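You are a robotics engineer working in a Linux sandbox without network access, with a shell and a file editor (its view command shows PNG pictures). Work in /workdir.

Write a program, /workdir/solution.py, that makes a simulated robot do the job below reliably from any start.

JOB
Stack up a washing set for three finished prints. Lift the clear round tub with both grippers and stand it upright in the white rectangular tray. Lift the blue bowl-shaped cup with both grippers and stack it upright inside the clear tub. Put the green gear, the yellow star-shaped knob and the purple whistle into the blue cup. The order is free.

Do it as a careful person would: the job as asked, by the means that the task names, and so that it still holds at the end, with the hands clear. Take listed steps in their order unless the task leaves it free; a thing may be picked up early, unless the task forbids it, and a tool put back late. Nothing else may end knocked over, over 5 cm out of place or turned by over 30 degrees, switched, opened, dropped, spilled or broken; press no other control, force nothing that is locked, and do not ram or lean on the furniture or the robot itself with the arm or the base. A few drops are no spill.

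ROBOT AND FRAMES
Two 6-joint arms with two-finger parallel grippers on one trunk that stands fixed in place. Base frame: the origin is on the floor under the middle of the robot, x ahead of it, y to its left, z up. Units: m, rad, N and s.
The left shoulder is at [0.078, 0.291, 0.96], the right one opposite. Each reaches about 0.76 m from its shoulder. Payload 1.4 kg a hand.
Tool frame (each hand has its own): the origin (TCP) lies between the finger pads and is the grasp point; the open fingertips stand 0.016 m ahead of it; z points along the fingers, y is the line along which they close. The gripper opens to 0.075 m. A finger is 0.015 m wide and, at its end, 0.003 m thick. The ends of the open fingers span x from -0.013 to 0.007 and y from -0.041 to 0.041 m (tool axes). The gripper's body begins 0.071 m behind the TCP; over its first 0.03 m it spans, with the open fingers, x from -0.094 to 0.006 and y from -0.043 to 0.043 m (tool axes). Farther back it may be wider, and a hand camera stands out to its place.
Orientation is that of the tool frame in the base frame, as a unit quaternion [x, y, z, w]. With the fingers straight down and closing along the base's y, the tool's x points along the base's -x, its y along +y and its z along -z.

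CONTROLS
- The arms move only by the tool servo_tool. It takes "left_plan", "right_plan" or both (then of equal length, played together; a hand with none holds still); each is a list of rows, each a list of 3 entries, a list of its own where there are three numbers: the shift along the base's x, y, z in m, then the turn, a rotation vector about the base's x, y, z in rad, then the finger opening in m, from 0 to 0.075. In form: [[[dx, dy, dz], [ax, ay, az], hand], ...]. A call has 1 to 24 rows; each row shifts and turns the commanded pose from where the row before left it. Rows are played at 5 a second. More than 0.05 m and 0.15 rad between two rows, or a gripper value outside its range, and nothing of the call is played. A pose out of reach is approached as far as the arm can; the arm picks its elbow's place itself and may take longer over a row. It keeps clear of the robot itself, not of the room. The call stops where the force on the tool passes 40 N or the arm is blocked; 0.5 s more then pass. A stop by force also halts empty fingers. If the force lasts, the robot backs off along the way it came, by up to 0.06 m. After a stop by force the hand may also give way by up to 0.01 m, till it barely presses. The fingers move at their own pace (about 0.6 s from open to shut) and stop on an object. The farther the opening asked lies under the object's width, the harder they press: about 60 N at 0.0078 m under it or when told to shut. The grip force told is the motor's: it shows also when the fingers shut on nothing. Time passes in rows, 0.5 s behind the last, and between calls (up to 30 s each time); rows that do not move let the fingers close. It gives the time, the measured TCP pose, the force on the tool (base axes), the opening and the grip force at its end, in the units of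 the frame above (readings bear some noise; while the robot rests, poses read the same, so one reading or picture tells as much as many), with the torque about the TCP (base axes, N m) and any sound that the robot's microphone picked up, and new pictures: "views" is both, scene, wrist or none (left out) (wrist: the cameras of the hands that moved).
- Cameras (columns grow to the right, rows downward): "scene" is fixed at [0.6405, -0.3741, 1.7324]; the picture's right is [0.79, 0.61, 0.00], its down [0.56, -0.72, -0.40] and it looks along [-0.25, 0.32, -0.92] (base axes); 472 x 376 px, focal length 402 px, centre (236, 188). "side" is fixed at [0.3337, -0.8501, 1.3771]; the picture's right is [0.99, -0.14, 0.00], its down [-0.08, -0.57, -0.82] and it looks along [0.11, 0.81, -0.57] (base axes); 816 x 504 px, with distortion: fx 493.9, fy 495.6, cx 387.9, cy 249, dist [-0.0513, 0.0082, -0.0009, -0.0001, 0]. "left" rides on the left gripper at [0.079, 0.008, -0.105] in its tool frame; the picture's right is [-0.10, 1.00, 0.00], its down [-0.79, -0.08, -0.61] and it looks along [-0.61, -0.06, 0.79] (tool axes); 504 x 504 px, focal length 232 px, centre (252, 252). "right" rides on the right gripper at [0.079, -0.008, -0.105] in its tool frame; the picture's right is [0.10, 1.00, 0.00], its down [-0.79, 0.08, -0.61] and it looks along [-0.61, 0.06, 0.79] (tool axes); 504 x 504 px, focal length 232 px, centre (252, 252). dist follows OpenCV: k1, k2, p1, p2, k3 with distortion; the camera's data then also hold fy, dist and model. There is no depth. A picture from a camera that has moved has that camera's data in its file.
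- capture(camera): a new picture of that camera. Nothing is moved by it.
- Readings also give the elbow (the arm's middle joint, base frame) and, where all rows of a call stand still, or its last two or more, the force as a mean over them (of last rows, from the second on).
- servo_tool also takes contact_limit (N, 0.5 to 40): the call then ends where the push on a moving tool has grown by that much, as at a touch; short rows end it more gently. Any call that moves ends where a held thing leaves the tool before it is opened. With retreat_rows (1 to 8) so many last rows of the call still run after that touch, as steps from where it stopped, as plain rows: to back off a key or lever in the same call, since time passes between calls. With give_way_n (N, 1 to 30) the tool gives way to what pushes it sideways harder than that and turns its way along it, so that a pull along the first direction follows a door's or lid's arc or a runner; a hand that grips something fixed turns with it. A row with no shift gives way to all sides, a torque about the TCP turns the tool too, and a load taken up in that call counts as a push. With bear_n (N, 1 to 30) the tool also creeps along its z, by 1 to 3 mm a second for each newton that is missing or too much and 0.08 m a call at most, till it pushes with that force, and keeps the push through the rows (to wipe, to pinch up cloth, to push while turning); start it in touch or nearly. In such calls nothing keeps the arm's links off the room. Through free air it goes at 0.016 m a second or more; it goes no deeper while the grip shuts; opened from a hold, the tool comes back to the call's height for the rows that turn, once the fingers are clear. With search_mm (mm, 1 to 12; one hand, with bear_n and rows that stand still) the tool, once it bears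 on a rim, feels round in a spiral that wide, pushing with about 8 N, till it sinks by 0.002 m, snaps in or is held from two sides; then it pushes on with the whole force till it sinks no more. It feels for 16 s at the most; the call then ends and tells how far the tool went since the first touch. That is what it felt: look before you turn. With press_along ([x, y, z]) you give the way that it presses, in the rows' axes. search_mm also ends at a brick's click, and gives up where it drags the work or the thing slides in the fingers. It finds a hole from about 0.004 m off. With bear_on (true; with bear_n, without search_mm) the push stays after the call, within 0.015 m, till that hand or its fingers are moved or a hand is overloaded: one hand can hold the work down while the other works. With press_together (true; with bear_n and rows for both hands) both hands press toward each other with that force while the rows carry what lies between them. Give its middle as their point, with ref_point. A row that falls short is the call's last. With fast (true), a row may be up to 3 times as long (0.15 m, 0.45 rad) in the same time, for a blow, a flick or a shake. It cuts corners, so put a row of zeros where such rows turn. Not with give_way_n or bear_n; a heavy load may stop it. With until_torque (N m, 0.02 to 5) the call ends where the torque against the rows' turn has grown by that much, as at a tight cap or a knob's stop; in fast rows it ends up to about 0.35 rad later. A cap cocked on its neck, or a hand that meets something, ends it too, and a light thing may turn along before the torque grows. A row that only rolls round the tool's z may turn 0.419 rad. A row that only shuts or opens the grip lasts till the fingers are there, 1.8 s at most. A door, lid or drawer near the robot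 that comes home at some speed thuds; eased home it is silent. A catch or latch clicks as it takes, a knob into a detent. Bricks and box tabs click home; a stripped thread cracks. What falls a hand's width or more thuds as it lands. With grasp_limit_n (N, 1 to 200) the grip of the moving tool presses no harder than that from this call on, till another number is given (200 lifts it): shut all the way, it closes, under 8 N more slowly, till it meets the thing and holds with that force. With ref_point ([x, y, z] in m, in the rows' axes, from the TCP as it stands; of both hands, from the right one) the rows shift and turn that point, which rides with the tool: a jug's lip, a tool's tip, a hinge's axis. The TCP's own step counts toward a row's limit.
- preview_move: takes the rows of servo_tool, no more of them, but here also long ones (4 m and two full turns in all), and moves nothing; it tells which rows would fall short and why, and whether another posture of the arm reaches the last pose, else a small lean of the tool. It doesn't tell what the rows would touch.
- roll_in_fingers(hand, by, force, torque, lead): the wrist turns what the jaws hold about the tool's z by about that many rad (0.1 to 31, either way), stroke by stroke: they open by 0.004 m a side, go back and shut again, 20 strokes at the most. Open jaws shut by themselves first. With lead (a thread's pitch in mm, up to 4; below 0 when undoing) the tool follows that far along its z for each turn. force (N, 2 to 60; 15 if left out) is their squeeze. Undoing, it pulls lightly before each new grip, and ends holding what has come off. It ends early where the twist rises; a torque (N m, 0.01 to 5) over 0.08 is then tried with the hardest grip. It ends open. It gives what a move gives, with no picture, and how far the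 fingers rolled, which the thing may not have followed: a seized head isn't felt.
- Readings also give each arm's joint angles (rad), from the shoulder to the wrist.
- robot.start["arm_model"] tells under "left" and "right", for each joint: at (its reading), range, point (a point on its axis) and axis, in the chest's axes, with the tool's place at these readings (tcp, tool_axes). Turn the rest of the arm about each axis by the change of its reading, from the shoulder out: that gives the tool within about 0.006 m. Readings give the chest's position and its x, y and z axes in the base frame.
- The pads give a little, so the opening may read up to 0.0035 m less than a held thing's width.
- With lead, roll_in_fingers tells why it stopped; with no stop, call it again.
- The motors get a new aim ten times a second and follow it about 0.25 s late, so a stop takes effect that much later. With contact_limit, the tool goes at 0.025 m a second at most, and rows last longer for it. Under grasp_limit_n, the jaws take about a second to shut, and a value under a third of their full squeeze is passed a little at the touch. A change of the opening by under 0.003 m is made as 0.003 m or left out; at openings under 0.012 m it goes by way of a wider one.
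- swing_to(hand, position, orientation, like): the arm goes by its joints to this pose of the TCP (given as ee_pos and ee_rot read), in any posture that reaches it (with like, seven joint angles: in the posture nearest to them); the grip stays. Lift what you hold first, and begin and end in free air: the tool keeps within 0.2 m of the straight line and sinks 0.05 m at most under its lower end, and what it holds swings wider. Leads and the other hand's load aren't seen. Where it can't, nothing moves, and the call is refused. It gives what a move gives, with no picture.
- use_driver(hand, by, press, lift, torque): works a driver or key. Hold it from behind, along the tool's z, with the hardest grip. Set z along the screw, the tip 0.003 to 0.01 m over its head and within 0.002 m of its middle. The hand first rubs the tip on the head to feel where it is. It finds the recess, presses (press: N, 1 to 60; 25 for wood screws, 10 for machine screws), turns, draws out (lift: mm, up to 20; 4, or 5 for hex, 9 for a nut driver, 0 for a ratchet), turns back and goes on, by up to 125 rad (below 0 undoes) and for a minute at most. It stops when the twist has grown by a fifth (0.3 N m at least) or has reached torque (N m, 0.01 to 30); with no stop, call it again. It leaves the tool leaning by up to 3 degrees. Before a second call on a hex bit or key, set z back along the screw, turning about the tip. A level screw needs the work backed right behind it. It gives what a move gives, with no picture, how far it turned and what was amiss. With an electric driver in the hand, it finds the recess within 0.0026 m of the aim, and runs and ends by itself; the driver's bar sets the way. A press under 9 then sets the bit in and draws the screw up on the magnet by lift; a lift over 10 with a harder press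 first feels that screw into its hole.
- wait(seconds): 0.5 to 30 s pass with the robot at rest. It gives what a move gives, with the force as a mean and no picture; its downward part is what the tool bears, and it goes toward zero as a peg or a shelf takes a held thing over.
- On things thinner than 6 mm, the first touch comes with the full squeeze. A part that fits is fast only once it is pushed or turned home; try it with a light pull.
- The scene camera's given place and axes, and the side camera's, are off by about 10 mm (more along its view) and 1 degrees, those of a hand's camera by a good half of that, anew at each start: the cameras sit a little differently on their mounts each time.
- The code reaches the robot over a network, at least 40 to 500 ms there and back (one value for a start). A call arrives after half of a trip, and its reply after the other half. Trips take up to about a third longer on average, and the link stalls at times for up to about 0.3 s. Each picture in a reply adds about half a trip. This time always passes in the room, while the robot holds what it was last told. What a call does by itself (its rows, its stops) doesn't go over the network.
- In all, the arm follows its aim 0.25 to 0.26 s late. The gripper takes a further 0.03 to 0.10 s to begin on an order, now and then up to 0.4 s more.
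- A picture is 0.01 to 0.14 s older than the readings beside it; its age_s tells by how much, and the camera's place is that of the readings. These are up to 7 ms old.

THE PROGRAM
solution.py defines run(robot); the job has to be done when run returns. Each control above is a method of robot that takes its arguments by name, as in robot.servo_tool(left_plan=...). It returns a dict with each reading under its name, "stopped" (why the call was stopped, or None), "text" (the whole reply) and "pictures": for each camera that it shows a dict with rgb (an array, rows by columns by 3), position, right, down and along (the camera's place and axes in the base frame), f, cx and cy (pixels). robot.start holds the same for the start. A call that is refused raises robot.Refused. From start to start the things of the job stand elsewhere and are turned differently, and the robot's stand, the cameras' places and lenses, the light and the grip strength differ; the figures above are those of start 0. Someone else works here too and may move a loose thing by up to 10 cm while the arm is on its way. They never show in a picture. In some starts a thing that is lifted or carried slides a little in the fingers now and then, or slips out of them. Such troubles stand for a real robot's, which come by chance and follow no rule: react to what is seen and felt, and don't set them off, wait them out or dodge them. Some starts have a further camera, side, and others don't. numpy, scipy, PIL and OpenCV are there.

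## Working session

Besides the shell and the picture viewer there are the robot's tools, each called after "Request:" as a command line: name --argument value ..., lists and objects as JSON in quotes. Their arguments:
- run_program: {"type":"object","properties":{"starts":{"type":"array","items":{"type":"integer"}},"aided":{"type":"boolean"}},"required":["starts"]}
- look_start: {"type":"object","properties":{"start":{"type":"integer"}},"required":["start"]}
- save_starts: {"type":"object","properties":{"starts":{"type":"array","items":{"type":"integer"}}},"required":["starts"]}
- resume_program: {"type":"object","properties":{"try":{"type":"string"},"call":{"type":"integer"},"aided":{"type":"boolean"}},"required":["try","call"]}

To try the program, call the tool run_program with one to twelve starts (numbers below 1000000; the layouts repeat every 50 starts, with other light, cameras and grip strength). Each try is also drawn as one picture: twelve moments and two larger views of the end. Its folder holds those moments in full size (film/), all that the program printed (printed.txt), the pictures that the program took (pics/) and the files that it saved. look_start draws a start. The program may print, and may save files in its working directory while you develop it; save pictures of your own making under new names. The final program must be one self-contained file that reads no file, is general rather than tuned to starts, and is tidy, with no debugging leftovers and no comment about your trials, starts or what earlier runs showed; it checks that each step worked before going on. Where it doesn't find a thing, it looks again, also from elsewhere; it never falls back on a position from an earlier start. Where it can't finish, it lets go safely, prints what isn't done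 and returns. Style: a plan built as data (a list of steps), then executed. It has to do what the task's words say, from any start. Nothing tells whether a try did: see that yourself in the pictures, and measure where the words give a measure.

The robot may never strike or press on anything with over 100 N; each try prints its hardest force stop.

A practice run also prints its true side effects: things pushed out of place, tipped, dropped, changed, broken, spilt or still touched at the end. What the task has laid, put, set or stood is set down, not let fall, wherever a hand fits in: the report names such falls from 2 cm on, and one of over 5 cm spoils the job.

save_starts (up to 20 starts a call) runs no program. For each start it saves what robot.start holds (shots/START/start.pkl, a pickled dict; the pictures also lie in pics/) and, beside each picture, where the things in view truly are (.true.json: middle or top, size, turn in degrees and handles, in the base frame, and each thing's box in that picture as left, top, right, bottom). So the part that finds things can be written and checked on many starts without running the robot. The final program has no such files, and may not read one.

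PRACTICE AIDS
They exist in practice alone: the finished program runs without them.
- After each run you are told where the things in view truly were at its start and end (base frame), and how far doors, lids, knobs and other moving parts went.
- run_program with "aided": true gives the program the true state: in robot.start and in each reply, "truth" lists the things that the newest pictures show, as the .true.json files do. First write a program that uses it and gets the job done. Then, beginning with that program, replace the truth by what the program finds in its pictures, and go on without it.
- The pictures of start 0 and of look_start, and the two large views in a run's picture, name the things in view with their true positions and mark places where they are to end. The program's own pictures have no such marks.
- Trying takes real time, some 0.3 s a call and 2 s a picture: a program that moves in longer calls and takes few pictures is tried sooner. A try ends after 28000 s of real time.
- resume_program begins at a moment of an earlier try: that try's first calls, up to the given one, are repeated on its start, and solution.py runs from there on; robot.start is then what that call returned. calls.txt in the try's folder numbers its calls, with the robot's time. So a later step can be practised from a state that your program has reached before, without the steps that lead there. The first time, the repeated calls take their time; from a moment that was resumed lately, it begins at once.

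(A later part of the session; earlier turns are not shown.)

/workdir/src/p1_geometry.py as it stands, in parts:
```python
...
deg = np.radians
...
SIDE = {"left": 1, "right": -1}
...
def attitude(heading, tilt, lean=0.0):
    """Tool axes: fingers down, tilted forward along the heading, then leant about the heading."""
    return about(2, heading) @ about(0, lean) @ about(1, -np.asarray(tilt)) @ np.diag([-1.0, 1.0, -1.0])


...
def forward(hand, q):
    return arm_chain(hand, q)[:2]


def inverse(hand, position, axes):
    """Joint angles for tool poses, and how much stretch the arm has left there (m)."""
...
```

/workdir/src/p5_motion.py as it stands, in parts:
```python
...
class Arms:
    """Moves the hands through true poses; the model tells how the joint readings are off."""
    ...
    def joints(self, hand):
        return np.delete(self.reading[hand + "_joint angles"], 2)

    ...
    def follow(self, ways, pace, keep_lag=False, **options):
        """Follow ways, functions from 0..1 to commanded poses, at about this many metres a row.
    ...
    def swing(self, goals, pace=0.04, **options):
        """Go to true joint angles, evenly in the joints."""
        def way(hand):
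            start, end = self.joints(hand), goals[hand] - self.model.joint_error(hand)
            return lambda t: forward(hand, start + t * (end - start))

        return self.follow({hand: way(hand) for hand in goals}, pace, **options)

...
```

View /workdir/v/a.png

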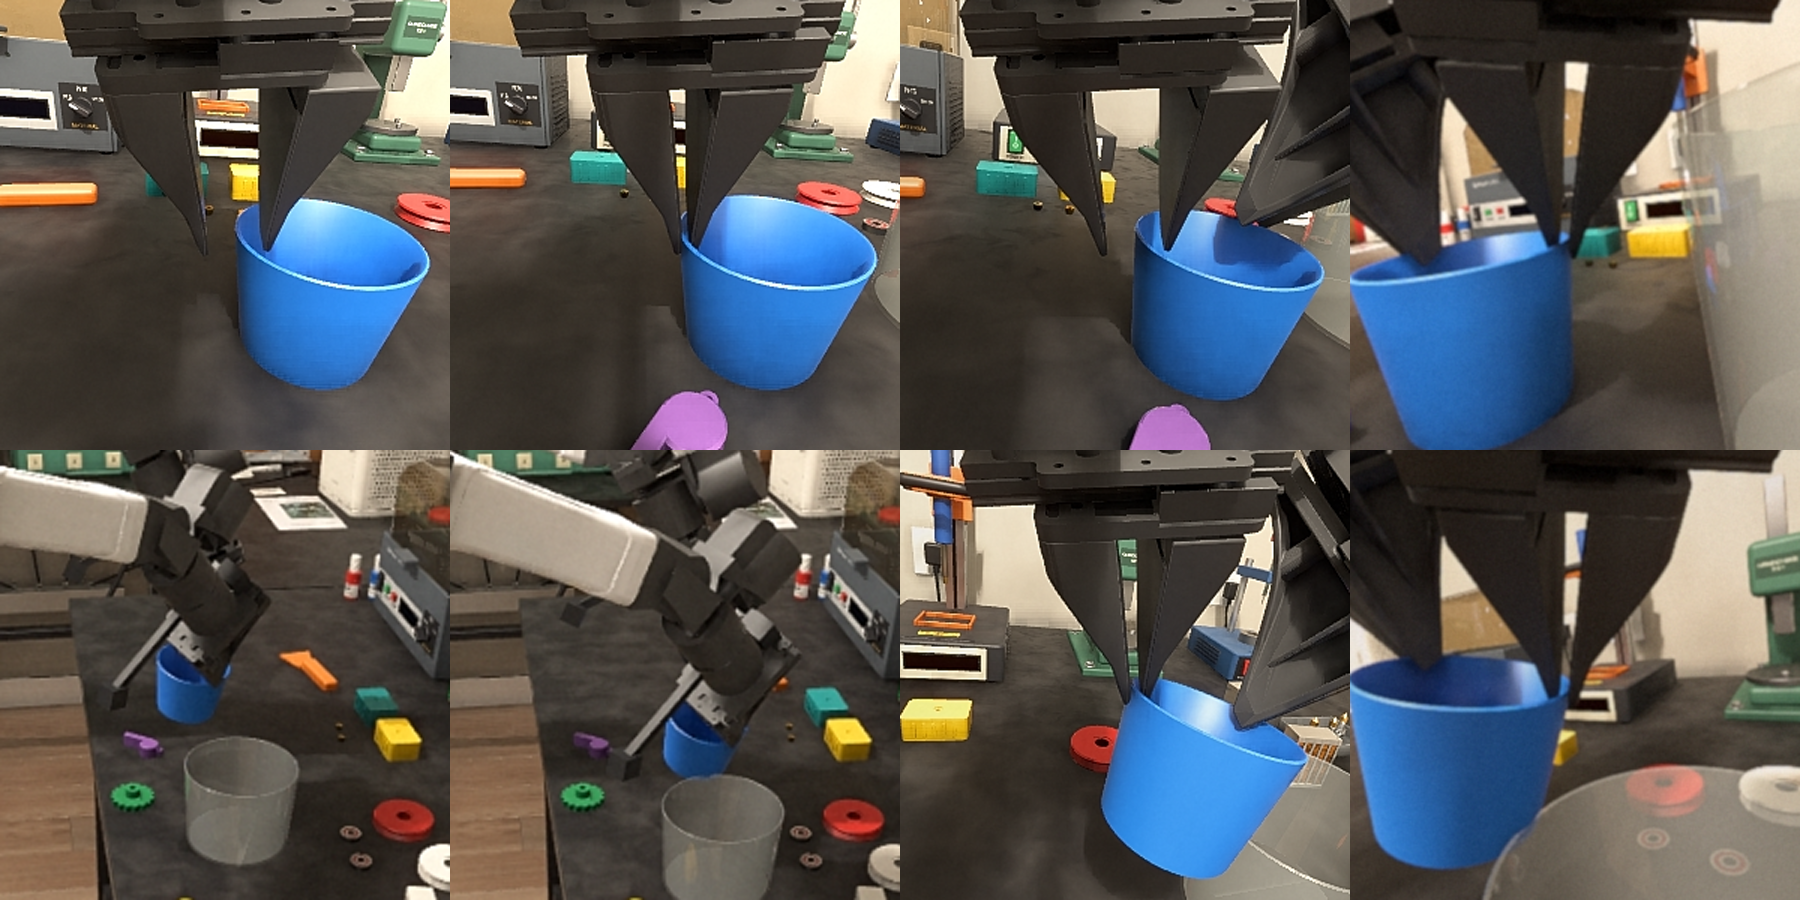

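```bash
cd /workdir && df -h . | tail -1 && cat > dev/rec.py <<'E'


# ---- dev only
import pickle, traceback, time as _time
np.set_printoptions(precision=4,suppress=True,linewidth=170)
class Rec:
    def __init__(s,robot): s.r=robot; s.start=robot.start; s.Refused=robot.Refused; s.log=[('start',{},s.slim(robot.start))]
    def slim(s,r):
        r=dict(r); r['pictures']={c:{k:v for k,v in p.items() if k!='rgb'} for c,p in r.get('pictures',{}).items()}; return r
    def note(s,tag,**kw): s.log.append(('note:'+tag,kw,{}))
    def __getattr__(s,n):
        def f(**kw):
            r=getattr(s.r,n)(**kw); s.log.append((n,kw,s.slim(r))); return r
        return f
_run=run
def run(robot):
    R=Rec(robot); t=_time.process_time()
    try: _run(R)
    finally:
        pickle.dump(R.log,open('log.pkl','wb')); print('cpu %.0f'%(_time.process_time()-t))
E
cat > dev/exp_fr.py <<'E'
class M:
    def joint_error(s,h): return np.zeros(6)
def run(robot):
    A=Arms(robot,M())
    rng=np.random.default_rng(0)
    for r,th in ((0.42,15),(0.53,30),(0.62,45),(0.69,60)):
        q={h:inverse(h,np.array([0.06+r,0.3*SIDE[h],0.97]),attitude(0,deg(th)))[0] for h in SIDE}
        A.swing(q)
        for k in range(7):
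            sg=rng.choice([-1,1],6); sg[1:3]=[(-1)**k,(-1)**(k//2)]
            q0={h:inverse(h,*A.aim[h])[0] for h in SIDE}
            for amt in (0.05,0.004):
                q0={h:inverse(h,*A.aim[h])[0] for h in SIDE}
                A.follow({h:(lambda t,h=h:forward(h,q0[h]+t*amt*sg)) for h in SIDE},0.012,keep_lag=True)
                robot.note('fr',sg=sg,amt=amt,aim={h:inverse(h,*A.aim[h])[0] for h in SIDE},q={h:A.joints(h) for h in SIDE},F={h:A.reading[h+'_force'] for h in SIDE},ok='reach' not in A.reading['text'])
E
cat src/p1_geometry.py src/p5_motion.py dev/exp_fr.py dev/rec.py > solution.py
```

```text
/dev/vda        252G  1.7G   80G   3% /
```

Request:
run_program --starts '[1,8,9]' --aided true

```text
start 1: the program ran to its end; ended at 88 s after 60 calls; force stops 0; side effects: none; picture: runs/008_start1/film.png
truly, at the start (base frame, m): wash tub middle [0.73, 0.003, 0.795], turned -102.0 degrees; done output tray top [0.658, -0.232, 0.753], turned 83.0 degrees; weighing cup middle [0.8, 0.173, 0.78], turned -86.0 degrees; wash tub top [0.73, 0.003, 0.752], turned -102.0 degrees; printed gear middle [0.705, 0.237, 0.759], turned 54.0 degrees; printed knob middle [0.607, -0.002, 0.763], turned -123.0 degrees; printed whistle middle [0.566, 0.1, 0.758], turned 146.0 degrees
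truly, at the end (base frame, m): wash tub middle [0.73, 0.003, 0.795], turned -102.0 degrees; done output tray top [0.658, -0.232, 0.753], turned 83.0 degrees; weighing cup middle [0.8, 0.173, 0.78], turned -86.0 degrees; wash tub top [0.73, 0.003, 0.752], turned -102.0 degrees; printed gear middle [0.705, 0.237, 0.759], turned 54.0 degrees; printed knob middle [0.607, -0.002, 0.763], turned -123.0 degrees; printed whistle middle [0.566, 0.1, 0.758], turned 146.0 degrees; output tray middle [0.658, -0.232, 0.77], turned 83.0 degrees; printed housing middle [0.83, 0.265, 0.762], turned -90.0 degrees; printed housing middle [0.83, 0.35, 0.762], turned -90.0 degrees; hot air gun trigger middle [0.823, -0.432, 0.875], slid to -0.0 (shut 0.0, open 0.006); desiccant pod middle [0.843, -0.105, 0.781], turned 80.0 degrees; hot air gun middle [0.823, -0.435, 0.85], turned 170.0 degrees; hotend nozzle middle [0.907, -0.21, 0.772], turned -15.0 degrees; ball bearing middle [0.838, 0.085, 0.753], turned 0.0 degrees; hotend nozzle middle [0.909, -0.18, 0.772], turned -145.0 degrees
truly, parts that move: insert press power switch turns from -7 (shut) to 7 (open) degrees: -7 at the start, -7 to -7 on the way, -7 at the end; filament dryer material dial turns from 0 (shut) to 120 (open) degrees: 0 at the start, 0 to 0 on the way, 0 at the end; red roller wheel crush rib slides from 0 (shut) to 6 (open) mm: 0 at the start, 0 to 0 on the way, 0 at the end; hot air gun trigger slides from 0 (shut) to 6 (open) mm: -0 at the start, -0 to -0 on the way, -0 at the end
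cpu 0

start 8: the program ran to its end; ended at 96 s after 60 calls; force stops 0; side effects: none; picture: runs/008_start8/film.png
truly, at the start (base frame, m): wash tub middle [0.703, -0.005, 0.795], turned -178.0 degrees; done output tray top [0.601, -0.185, 0.753], turned 7.0 degrees; weighing cup middle [0.709, 0.12, 0.78], turned -106.0 degrees; wash tub top [0.703, -0.005, 0.752], turned -178.0 degrees; printed gear middle [0.577, 0.115, 0.759], turned 66.0 degrees; printed knob middle [0.542, 0.039, 0.763], turned -63.0 degrees; printed whistle middle [0.497, 0.234, 0.758], turned -143.0 degrees
truly, at the end (base frame, m): wash tub middle [0.703, -0.005, 0.795], turned -178.0 degrees; done output tray top [0.601, -0.185, 0.753], turned 7.0 degrees; weighing cup middle [0.709, 0.12, 0.78], turned -106.0 degrees; wash tub top [0.703, -0.005, 0.752], turned -178.0 degrees; printed gear middle [0.577, 0.115, 0.759], turned 66.0 degrees; printed knob middle [0.542, 0.039, 0.763], turned -63.0 degrees; printed whistle middle [0.497, 0.234, 0.758], turned -143.0 degrees; brass insert middle [0.766, 0.29, 0.753], turned 0.0 degrees; brass insert middle [0.772, 0.32, 0.753], turned 0.0 degrees; printed housing middle [0.83, 0.265, 0.762], turned -90.0 degrees; output tray middle [0.601, -0.185, 0.77], turned 7.0 degrees; printed housing middle [0.83, 0.35, 0.762], turned -90.0 degrees; desiccant pod middle [0.799, -0.105, 0.781], turned 80.0 degrees; hotend nozzle middle [0.863, -0.21, 0.772], turned -15.0 degrees; hotend nozzle middle [0.875, -0.24, 0.772], turned 3.0 degrees; hotend nozzle middle [0.865, -0.18, 0.772], turned -145.0 degrees
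truly, parts that move: insert press power switch turns from -7 (shut) to 7 (open) degrees: -7 at the start, -7 to -7 on the way, -7 at the end
cpu 0

start 9: the program ran to its end; ended at 85 s after 60 calls; force stops 0; side effects: none; picture: runs/008_start9/film.png
truly, at the start (base frame, m): wash tub middle [0.65, -0.072, 0.795], turned 0.0 degrees; done output tray top [0.619, -0.422, 0.753], turned -87.0 degrees; weighing cup middle [0.642, 0.134, 0.78], turned 62.0 degrees; wash tub top [0.65, -0.072, 0.752], turned 0.0 degrees; printed gear middle [0.497, 0.015, 0.759], turned -139.0 degrees; printed knob middle [0.477, -0.16, 0.763], turned 18.0 degrees; printed whistle middle [0.484, 0.192, 0.758], turned -174.0 degrees
truly, at the end (base frame, m): wash tub middle [0.65, -0.072, 0.795], turned 0.0 degrees; done output tray top [0.619, -0.422, 0.753], turned -87.0 degrees; weighing cup middle [0.642, 0.134, 0.78], turned 62.0 degrees; wash tub top [0.65, -0.072, 0.752], turned 0.0 degrees; printed gear middle [0.497, 0.015, 0.759], turned -139.0 degrees; printed knob middle [0.477, -0.16, 0.763], turned 18.0 degrees; printed whistle middle [0.484, 0.192, 0.758], turned -174.0 degrees; desiccant pod middle [0.76, -0.227, 0.781], turned 80.0 degrees; hotend nozzle middle [0.826, -0.302, 0.772], turned -145.0 degrees; printed housing middle [0.83, 0.215, 0.762], turned -90.0 degrees; printed housing middle [0.83, 0.3, 0.762], turned -90.0 degrees; hotend nozzle middle [0.824, -0.332, 0.772], turned -15.0 degrees; desiccant pod middle [0.87, -0.222, 0.781], turned 95.0 degrees; nozzle tray middle [0.83, -0.332, 0.759], turned -88.0 degrees; hotend nozzle middle [0.836, -0.362, 0.772], turned 3.0 degrees; ball bearing middle [0.751, -0.087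, 0.753], turned 0.0 degrees
truly, parts that move: hot air gun trigger slides from 0 (shut) to 6 (open) mm: -0 at the start, -0 to -0 on the way, -0 at the end; white roller wheel crush rib slides from 0 (shut) to 6 (open) mm: 0 at the start, 0 to 0 on the way, 0 at the end
cpu 0
```

```bash
cd /workdir && cat > dev/an4.py <<'E'
import pickle,glob,numpy as np
np.set_printoptions(precision=1,suppress=True,linewidth=170)
for f in sorted(glob.glob('runs/008_*/log.pkl')):
    N=[l[1] for l in pickle.load(open(f,'rb')) if l[0]=='note:fr']
    for h in ('left','right'):
        for b in (0,1,2,3):
            n=[x for x in N[b*14:b*14+14] if x['ok']]
            S=np.array([x['sg'] for x in n]); E=np.array([x['aim'][h]-x['q'][h] for x in n])*1000; big=np.array([x['amt']>.01 for x in n])
            band=np.array([(E[S[:,j]>0,j].mean()-E[S[:,j]<0,j].mean())/2 for j in range(6)]); mid=(E-S*band).mean(0)
            if b in (0,3) or f.endswith('1/log.pkl'): print(f[9:15],h[0],b,len(n),'band',band,'mid',mid,'sd',(E-S*band).std(0),'small-big',(E*S)[~big].mean(0)-(E*S)[big].mean(0))
E
python3 dev/an4.py 2>/dev/null
```

```text
start1 l 0 14 band [ 5.5 11.6  2.3  3.4  5.   7.7] mid [ 1.2 -0.9 -3.3  0.5  2.5  1.3] sd [1.6 2.5 3.4 2.7 2.2 2.5] small-big [ 0.9 -0.1 -1.1 -1.   0.3 -1.4]
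start1 l 1 14 band [ 4.3 13.1  1.7  4.8  5.5  7.1] mid [-0.  -0.5 -6.7  4.5  0.6 -0.2] sd [1.  4.4 4.1 3.9 2.  1.9] small-big [-0.6 -1.6 -0.6 -2.  -0.6  0.7]
start1 l 2 14 band [ 4.9 14.4  4.3  4.3  6.9  6.8] mid [ 0.  -4.2 -0.8 -1.2 -0.3  0.7] sd [ 0.8  5.3 11.6  6.2  1.6  2. ] small-big [-0.3 -0.1 -2.4 -1.3  1.1  1.7]
start1 l 3 14 band [ 5.1 15.7 -1.3  6.1  6.7  5.3] mid [-0.2 -0.4 -4.   1.1  1.   0.3] sd [ 1.1  4.  15.3 10.   2.3  1.7] small-big [-0.4 -1.1  2.7  1.9 -0.6 -0.6]
start1 r 0 14 band [ 3.5 11.9  6.6  5.1  6.9  6. ] mid [-0.7 -2.8  3.2 -4.4 -0.7 -2.3] sd [1.7 2.7 3.  2.7 2.7 2.2] small-big [ 1.9 -1.6  0.7  2.   2.1  1.1]
start1 r 1 14 band [ 3.5 13.   3.6  3.9  5.1  6.3] mid [-0.4 -3.3  1.4 -4.6 -0.8 -3. ] sd [1.5 3.7 3.9 4.3 3.  1.8] small-big [ 0.6  3.   1.   4.  -0.7  1.7]
start1 r 2 14 band [ 3.5 13.8  7.   7.9  4.6  6.4] mid [-0.6 -3.5  2.7 -4.  -1.6 -3.2] sd [ 1.1  5.9 10.4  5.8  2.5  1.3] small-big [-1.1 -2.6  8.4  3.4 -2.7 -1.3]
start1 r 3 14 band [ 3.7 11.3 -2.7  1.4  5.1  5.8] mid [-1.1 -7.2  6.5 -5.6 -0.8 -4.1] sd [ 1.2  5.1 12.8  8.1  2.9  1.4] small-big [-0.6 -4.7  6.7  6.1 -2.3 -1. ]
start8 l 0 14 band [ 3.4 11.2  5.7  3.2  5.4  4.9] mid [-1.1 -2.8  0.9 -1.   0.2 -0.8] sd [1.1 3.4 3.8 2.9 2.3 2.2] small-big [ 1.1  0.7 -3.1 -0.1 -0.7 -2.1]
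start8 l 3 14 band [ 3.5 14.2 -2.   0.6  5.3  4.5] mid [-0.7 -0.7 -3.6 -0.1  0.5 -0.3] sd [ 1.5  3.4 17.5 11.   1.9  2.1] small-big [ 0.7 -0.  -7.  -2.3 -1.3 -0.4]
start8 r 0 14 band [ 3.8 13.9  5.6  3.7  6.5  6.2] mid [-1.2 -1.  -2.3 -0.2 -0.4 -1.2] sd [1.4 2.8 3.8 2.5 2.9 2. ] small-big [ 0.7 -2.3 -0.4  1.9 -0.3  0.3]
start8 r 3 14 band [ 2.5 14.5 -3.  -1.   6.1  7.5] mid [-1.4 -3.3 -2.2 -0.  -1.  -1.4] sd [ 1.3  9.2 16.1 10.2  2.8  1.8] small-big [ 0.9  1.9 -3.   5.3 -0.4  1.3]
start9 l 0 14 band [ 2.9 12.   3.9  1.3  8.2  4. ] mid [-0.5 -0.5 -1.7  0.2  0.5 -0.5] sd [1.5 2.3 2.5 3.1 1.6 2.5] small-big [ 0.1 -1.   1.4 -0.1 -1.7 -1.6]
start9 l 3 14 band [ 3.3 16.4  4.2  5.   6.2  4.4] mid [ -1.4   1.1 -14.    3.5  -0.5  -2.3] sd [ 1.1  4.7 10.5  7.5  2.   1.8] small-big [-1.  -1.9 -2.6  6.1 -0.3 -0. ]
start9 r 0 14 band [ 3.5 13.9  4.4  2.2  7.   4.7] mid [-1.3 -0.4 -3.5  2.1 -1.2 -1. ] sd [1.1 2.3 3.3 2.9 2.  2.4] small-big [ 0.1 -0.6 -0.4 -1.3 -0.  -0.6]
start9 r 3 14 band [ 3.1 12.9 -3.1 -1.1  3.9  5.3] mid [ -1.7   0.4 -10.    5.1  -2.1  -1. ] sd [ 1.2  3.9 10.8  7.2  1.8  2.2] small-big [ 0.9  0.3 -1.7  1.9  1.3 -1.1]
```

```bash
cd /workdir && ls && ls src dev runs && cat src/p1_geometry.py
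```

```text
crop.py
dev
mont.py
pics
runs
shots
solution.py
src
start0
tab.py
tile.py
v
dev:
__pycache__
an1.py
an2.py
an3.py
an4.py
exp_fr.py
exp_two.py
fing.py
kin.py
rec.py
rect.py
see0.py
sfm.py
t1.py
xp.py

runs:
002_start0
003_start0
003_start2
004_start1
005_start1
006_start1
007_start0
008_start1
008_start8
008_start9

src:
p1_geometry.py
p5_motion.py
"""Stack a washing set: three prints into the cup, the cup into the tub, the tub into the tray.

The cameras and the arms' joint readings are calibrated against each other while the robot works.
The cup and the tub are lifted by their rims with both grippers. What only one arm can reach is
first slid nearer on the bench; the tray is slid back to its place afterwards.
"""
import itertools
from dataclasses import dataclass

import cv2
import numpy as np
from scipy.spatial.transform import Rotation

# ---------------------------------------------------------------- geometry

deg = np.radians
UP = np.array([0.0, 0.0, 1.0])
BENCH = 0.75
SIDE = {"left": 1, "right": -1}
OTHER = {"left": "right", "right": "left"}

UPPER_ARM, FOREARM, WRIST_LINK, FOREARM_BEND = 0.264, 0.25224, 0.074, 0.2402
WRIST_TO_TCP = np.array([0.044, 0.0, 0.1663])
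JOINT_MIN = np.array([-2.583, -1.536, 0.035, -1.536, 0.035, -2.059])
JOINT_MAX = np.array([3.019, 2.059, 3.054, 1.536, 3.107, 2.059])
FULL_GAP = 0.075

# A finger's outline along the tool's z: its thickness at the front edge, and its back edge.
FINGER_FRONT, FINGER_TIP = 0.006, 0.016
FINGER_THICKNESS = ([-0.054, -0.048, -0.040, -0.028, -0.016, -0.008, 0.0, 0.008, 0.015],
                    [0.0244, 0.0222, 0.019, 0.014, 0.0088, 0.0065, 0.0052, 0.0039, 0.0026])
FINGER_BACK = ([-0.06, -0.04, -0.025, -0.01, 0.005, 0.015],
               [-0.065, -0.0413, -0.0322, -0.0241, -0.0146, -0.004])
TIP_CORNER = np.array([FINGER_FRONT, 0.0, FINGER_TIP])


def turn(vector):
    """Rotation matrices of rotation vectors (..., 3)."""
    vector = np.asarray(vector, float)
    matrices = Rotation.from_rotvec(vector.reshape(-1, 3)).as_matrix()
    return matrices.reshape(vector.shape[:-1] + (3, 3))


def about(axis, angle):
    """Rotation matrices about the base axis with this index."""
    return turn(np.asarray(angle, float)[..., None] * np.eye(3)[axis])


def turn_between(start, end):
    return Rotation.from_matrix(end @ start.T).as_rotvec()


def heading_of(vector):
    return np.arctan2(vector[..., 1], vector[..., 0])


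def level(angle):
    """Horizontal unit vectors with these headings."""
    angle = np.asarray(angle, float)
    return np.stack([np.cos(angle), np.sin(angle), np.zeros_like(angle)], -1)


def wrap(angle, period=2 * np.pi):
    return (angle + period / 2) % period - period / 2


def dot(a, b):
    return (a * b).sum(-1)


def norm(vector):
    return np.sqrt(dot(vector, vector))


def attitude(heading, tilt, lean=0.0):
    """Tool axes: fingers down, tilted forward along the heading, then leant about the heading."""
    return about(2, heading) @ about(0, lean) @ about(1, -np.asarray(tilt)) @ np.diag([-1.0, 1.0, -1.0])


def shoulder(hand):
    return np.array([0.06, 0.3 * SIDE[hand], 0.96])


def arm_chain(hand, q):
    """TCP, tool axes, the centres of shoulder, elbow and both wrist joints, and joint 5's axis."""
    side = SIDE[hand]
    q = np.moveaxis(np.asarray(q, float), -1, 0)
    out = level(-side * q[0])

    def link(angle):
        return np.sin(angle)[..., None] * out + np.cos(angle)[..., None] * UP

    pitch = q[1] + q[2] + q[3]
    root = shoulder(hand) + 0.02 * out
    elbow = root + UPPER_ARM * link(q[1])
    fourth = elbow + FOREARM * link(q[1] + q[2] - FOREARM_BEND)
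    wrist = fourth + WRIST_LINK * link(pitch)
    axes = about(2, -side * q[0]) @ about(1, pitch) @ about(0, side * (np.pi / 2 - q[4])) @ about(2, -side * q[5])
    return wrist + axes @ WRIST_TO_TCP, axes, (root, elbow, fourth, wrist), link(pitch - np.pi / 2)


def forward(hand, q):
    return arm_chain(hand, q)[:2]


def inverse(hand, position, axes):
    """Joint angles for tool poses, and how much stretch the arm has left there (m)."""
    side = SIDE[hand]
    to_wrist = position - axes @ WRIST_TO_TCP - shoulder(hand)
    azimuth = heading_of(to_wrist)
    out = level(azimuth)
    along, tool_x = axes[..., 2], axes[..., 0]
    pitch = np.arctan2(dot(along, out), along[..., 2]) % (2 * np.pi)
    sin, cos = np.sin(pitch)[..., None], np.cos(pitch)[..., None]
    link, fifth = sin * out + cos * UP, sin * UP - cos * out
    q5 = np.pi / 2 + side * np.arctan2(dot(np.cross(link, along), fifth), dot(link, along))
    q6 = -side * np.arctan2(dot(np.cross(-fifth, tool_x), along), dot(-fifth, tool_x))
    span = to_wrist - 0.02 * out - WRIST_LINK * link
    length = norm(span)
    bend = np.arccos(np.clip((length ** 2 - UPPER_ARM ** 2 - FOREARM ** 2) / (2 * UPPER_ARM * FOREARM), -1, 1))
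    q2 = (np.arctan2(dot(span, out), span[..., 2])
          - np.arctan2(FOREARM * np.sin(bend), UPPER_ARM + FOREARM * np.cos(bend)))
    q3 = bend + FOREARM_BEND
    return np.stack([-side * azimuth, q2, q3, pitch - q2 - q3, q5, q6], -1), UPPER_ARM + FOREARM - length


def ring(radius, height, count=48, centre=(0.0, 0.0)):
    return radius * level(np.arange(count) * 2 * np.pi / count) + [centre[0], centre[1], height]


def prism(outline, height):
    outline = np.asarray(outline, float)
    return np.vstack([outline, outline + height * UP])


@dataclass(frozen=True)
class Thing:
    """A thing standing on the bench: the corners of its shape about its foot, and its bounds."""
    corners: np.ndarray
    radius: float
    height: float
    yaws: tuple = (0.0,)


def knob_outline():
    angles = np.arange(72) * np.pi / 36
    return (0.0202 + 0.0018 * np.cos(6 * angles))[:, None] * level(angles)


TRAY_HALF = np.array([0.12, 0.08])
WHISTLE_BODY = np.array([0.013, 0.0, 0.0])
THINGS = {
    "gear": Thing(np.vstack([prism(ring(0.0246, 0), 0.008), ring(0.009, 0.018, 24)]), 0.025, 0.018),
    "knob": Thing(np.vstack([prism(knob_outline(), 0.011), ring(0.008, 0.026, 24)]), 0.022, 0.026,
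                  tuple(deg([0, 15, 30, 45]))),
    "whistle": Thing(np.vstack([prism(ring(0.012, 0, 24, WHISTLE_BODY), 0.016),
                                prism([[-0.025, 0.004, 0], [-0.025, 0.012, 0]], 0.016),
                                ring(0.004, 0.009, 12, (0.027, 0.0))]), 0.028, 0.016,
                     tuple(deg(np.arange(0, 360, 15)))),
    "cup": Thing(np.vstack([ring(0.042, 0.06), ring(0.0348, 0)]), 0.042, 0.06),
    "tub": Thing(np.vstack([ring(0.06, 0.09), ring(0.056, 0)]), 0.06, 0.09),
    "tray": Thing(prism([[x * TRAY_HALF[0], y * TRAY_HALF[1], 0] for x in (-1, 1) for y in (-1, 1)], 0.04),
                  0.144, 0.04),
}
PRINTS = ("gear", "whistle", "knob")


def placed(points, place):
    """Points of a thing in the base frame, for its place (x, y, yaw)."""
    cos, sin = np.cos(place[2]), np.sin(place[2])
    return points @ np.array([[cos, sin, 0], [-sin, cos, 0], [0, 0, 1]]) + [place[0], place[1], BENCH]


def foot(place):
    return np.array([place[0], place[1], BENCH])
```

```bash
cd /workdir && cat src/p5_motion.py && cat dev/rec.py && cat dev/exp_two.py
```

```text
# ---------------------------------------------------------------- moving the arms

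class Setback(Exception):
    """A step did not go as planned; the robot looks again and makes a new attempt."""


def eased(count):
    """Fractions of a way that begin and end slowly."""
    t = np.linspace(0, 1, count + 1)[1:]
    return 0.4 * t + 0.6 * t * t * (3 - 2 * t)


def between(start, end, t):
    return start[0] + t * (end[0] - start[0]), turn(t * turn_between(start[1], end[1])) @ start[1]


class Arms:
    """Moves the hands through true poses; the model tells how the joint readings are off."""

    def __init__(self, robot, model):
        self.robot, self.model = robot, model
        self.reading = robot.start
        self.aim = {hand: self.read_pose(hand) for hand in SIDE}
        self.opening = {hand: FULL_GAP for hand in SIDE}

    def joints(self, hand):
        return np.delete(self.reading[hand + "_joint angles"], 2)

    def gap(self, hand):
        return self.reading[hand + "_finger_gap"]

    def read_pose(self, hand):
        return (np.array(self.reading[hand + "_ee_pos"]),
                Rotation.from_quat(self.reading[hand + "_ee_rot"]).as_matrix())

    def true_joints(self, hand):
        return self.joints(hand) + self.model.joint_error(hand)

    def pose(self, hand):
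        return forward(hand, self.true_joints(hand))

    def command_for(self, hand, pose):
        """The pose to command so that the hand truly comes to this one."""
        return forward(hand, inverse(hand, *pose)[0] - self.model.joint_error(hand))

    def play(self, commands, rest=1, **options):
        """Play one commanded pose a row for each hand; True if all rows were played."""
        count = max(len(poses) for poses in commands.values()) + rest
        for first in range(0, count, 24):
            plans = {}
            for hand, poses in commands.items():
                rows = plans[hand + "_plan"] = []
                for index in range(first, min(first + 24, count)):
                    pose = poses[index] if index < len(poses) else self.aim[hand]
                    rows.append([(pose[0] - self.aim[hand][0]).tolist(),
                                 turn_between(self.aim[hand][1], pose[1]).tolist(), float(self.opening[hand])])
                    self.aim[hand] = pose
            self.reading = self.robot.servo_tool(**plans, **options)
            if self.reading["stopped"] or "out of reach" in self.reading["text"]:
                self.aim.update({hand: self.read_pose(hand) for hand in commands})
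                return False
        return True

    def follow(self, ways, pace, keep_lag=False, **options):
        """Follow ways, functions from 0..1 to commanded poses, at about this many metres a row.

        The lag between the present command and the start of the way fades out, unless it is kept.
        """
        def commanded(hand, t):
            start, (position, axes) = ways[hand](0.0), ways[hand](t)
            share = 1.0 if keep_lag else 1.0 - t
            return (position + share * (self.aim[hand][0] - start[0]),
                    turn(share * turn_between(start[1], self.aim[hand][1])) @ axes)

        count = 1
        while True:
            commands = {hand: [commanded(hand, t) for t in eased(count)] for hand in ways}
            longest = max(max(norm(b[0] - a[0]) / pace, norm(turn_between(a[1], b[1])) / min(0.13, 6 * pace))
                          for hand, poses in commands.items() for a, b in zip([self.aim[hand]] + poses, poses))
            if longest <= 1:
                return self.play(commands, **options)
            count = int(count * longest) + 1

    def swing(self, goals, pace=0.04, **options):
        """Go to true joint angles, evenly in the joints."""
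        def way(hand):
            start, end = self.joints(hand), goals[hand] - self.model.joint_error(hand)
            return lambda t: forward(hand, start + t * (end - start))

        return self.follow({hand: way(hand) for hand in goals}, pace, **options)

    def trace(self, ways, pace, **options):
        """Follow ways of true poses."""
        def way(hand):
            return lambda t: self.command_for(hand, ways[hand](t))

        return self.follow({hand: way(hand) for hand in ways}, pace, **options)

    def line(self, goals, pace=0.015, **options):
        """Go straight to true poses."""
        def way(hand):
            start = self.pose(hand)
            return lambda t: between(start, goals[hand], t)

        return self.trace({hand: way(hand) for hand in goals}, pace, **options)

    def shift(self, vectors, pace=0.015, **options):
        poses = {hand: self.pose(hand) for hand in vectors}
        return self.line({hand: (poses[hand][0] + vectors[hand], poses[hand][1]) for hand in vectors},
                         pace, **options)

    def settle(self, goals, within=0.0012, rounds=4):
        """Take out what friction and sag leave between the hands and their goals."""
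        for _ in range(rounds):
            misses = {hand: norm(goals[hand][0] - self.pose(hand)[0]) for hand in goals}
            if max(misses.values()) < within:
                break
            if not self.line(goals, keep_lag=True, rest=0):
                return False
        return True

    def grip(self, openings, rows=2, **options):
        self.opening.update(openings)
        return self.play({hand: [] for hand in openings}, rest=rows, **options)



# ---- dev only
import pickle, traceback, time as _time
np.set_printoptions(precision=4,suppress=True,linewidth=170)
class Rec:
    def __init__(s,robot): s.r=robot; s.start=robot.start; s.Refused=robot.Refused; s.log=[('start',{},s.slim(robot.start))]
    def slim(s,r):
        r=dict(r); r['pictures']={c:{k:v for k,v in p.items() if k!='rgb'} for c,p in r.get('pictures',{}).items()}; return r
    def note(s,tag,**kw): s.log.append(('note:'+tag,kw,{}))
    def __getattr__(s,n):
        def f(**kw):
            r=getattr(s.r,n)(**kw); s.log.append((n,kw,s.slim(r))); return r
        return f
_run=run
def run(robot):
    R=Rec(robot); t=_time.process_time()
    try: _run(R)
    finally:
        pickle.dump(R.log,open('log.pkl','wb')); print('cpu %.0f'%(_time.process_time()-t))
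import pickle
np.set_printoptions(precision=4,suppress=True,linewidth=170)
class M:
    dq={'left':deg([-0.8,0.6,-0.3,-0.2,-2.2,-0.7]),'right':deg([-1.2,0.6,-0.1,1.7,-2,3.9])}
    def joint_error(s,h): return s.dq[h]
def rim(h,c,r,z,al,th,le,dep=.011):
    s=SIDE[h]; R=attitude(-s*deg(al),deg(th),-s*deg(le))
    return np.array([c[0],c[1],z-dep])+r*level(s*deg(90-al))+0.003*level(-s*deg(al))*-1-R@TIP_CORNER,R
def run(robot):
    A=Arms(robot,M()); T={}
    def st(tag,cam='scene'):
        r=robot.capture(camera=cam)
        for t in r['truth']:
            if 'centre' in t: T[t['name']]=t
        a=A.reading
        print(tag,a['time_s'],[(T[n]['centre'],T[n]['tilt']) for n in('weighing cup','wash tub')],[(a[h+'_finger_gap'],a[h+'_grasp_force'],a[h+'_force']) for h in SIDE],a['stopped'],'reach' in a['text'])
    st('start')
    up=lambda P,d:{h:(p+d*UP,R) for h,(p,R) in P.items()}
    sw=lambda P:A.swing({h:inverse(h,*p)[0] for h,p in P.items()})
    c=T['weighing cup']['centre']
    A.opening={h:.025 for h in SIDE}
    P={'left':rim('left',c,.0405,.81,0,25,7)}
    sw(up(P,.05)); A.settle(up(P,.05)); A.line(P); A.settle(P); st('at','left')
    A.grip({'left':0},grasp_limit_n=20); st('shut','left')
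    A.shift({'left':np.array([.52-c[0],.14-c[1],-.004])},pace=.01,keep_lag=True); st('slid','left')
    A.grip({'left':.025}); A.shift({'left':.05*UP}); st('open')
    c=T['weighing cup']['centre']
    P={'left':rim('left',c,.0405,.81,10,30,12),'right':rim('right',c,.0405,.81,30,45,12)}
    print([inverse(h,p+.1*UP,R)[1] for h,(p,R) in P.items()])
    sw({'right':up(P,.09)['right']}); sw(up(P,.06)); A.settle(up(P,.06)); A.line(P); A.settle(P); st('at','left')
    A.grip({h:0 for h in SIDE},grasp_limit_n=20); st('shut','right')
    A.shift({h:.11*UP for h in SIDE},keep_lag=True); st('up','side')
    t=T['wash tub']['centre']; c=T['weighing cup']['centre']
    A.shift({h:np.array([t[0]+.006-c[0],t[1]-c[1],0]) for h in SIDE},keep_lag=True); st('over','side');st('over','left');st('over','right')
    c=T['weighing cup']['centre']
    A.shift({h:np.array([t[0]+.006-c[0],t[1]-c[1],0.81-c[2]+.02]) for h in SIDE},keep_lag=True); st('in','left')
    for k in range(9):
        A.shift({h:-.006*UP for h in SIDE},keep_lag=True); st('dn','side')
    A.grip({h:0.005 for h in SIDE}); st('open','left')
    A.shift({h:.06*UP for h in SIDE}); st('out','side')
```

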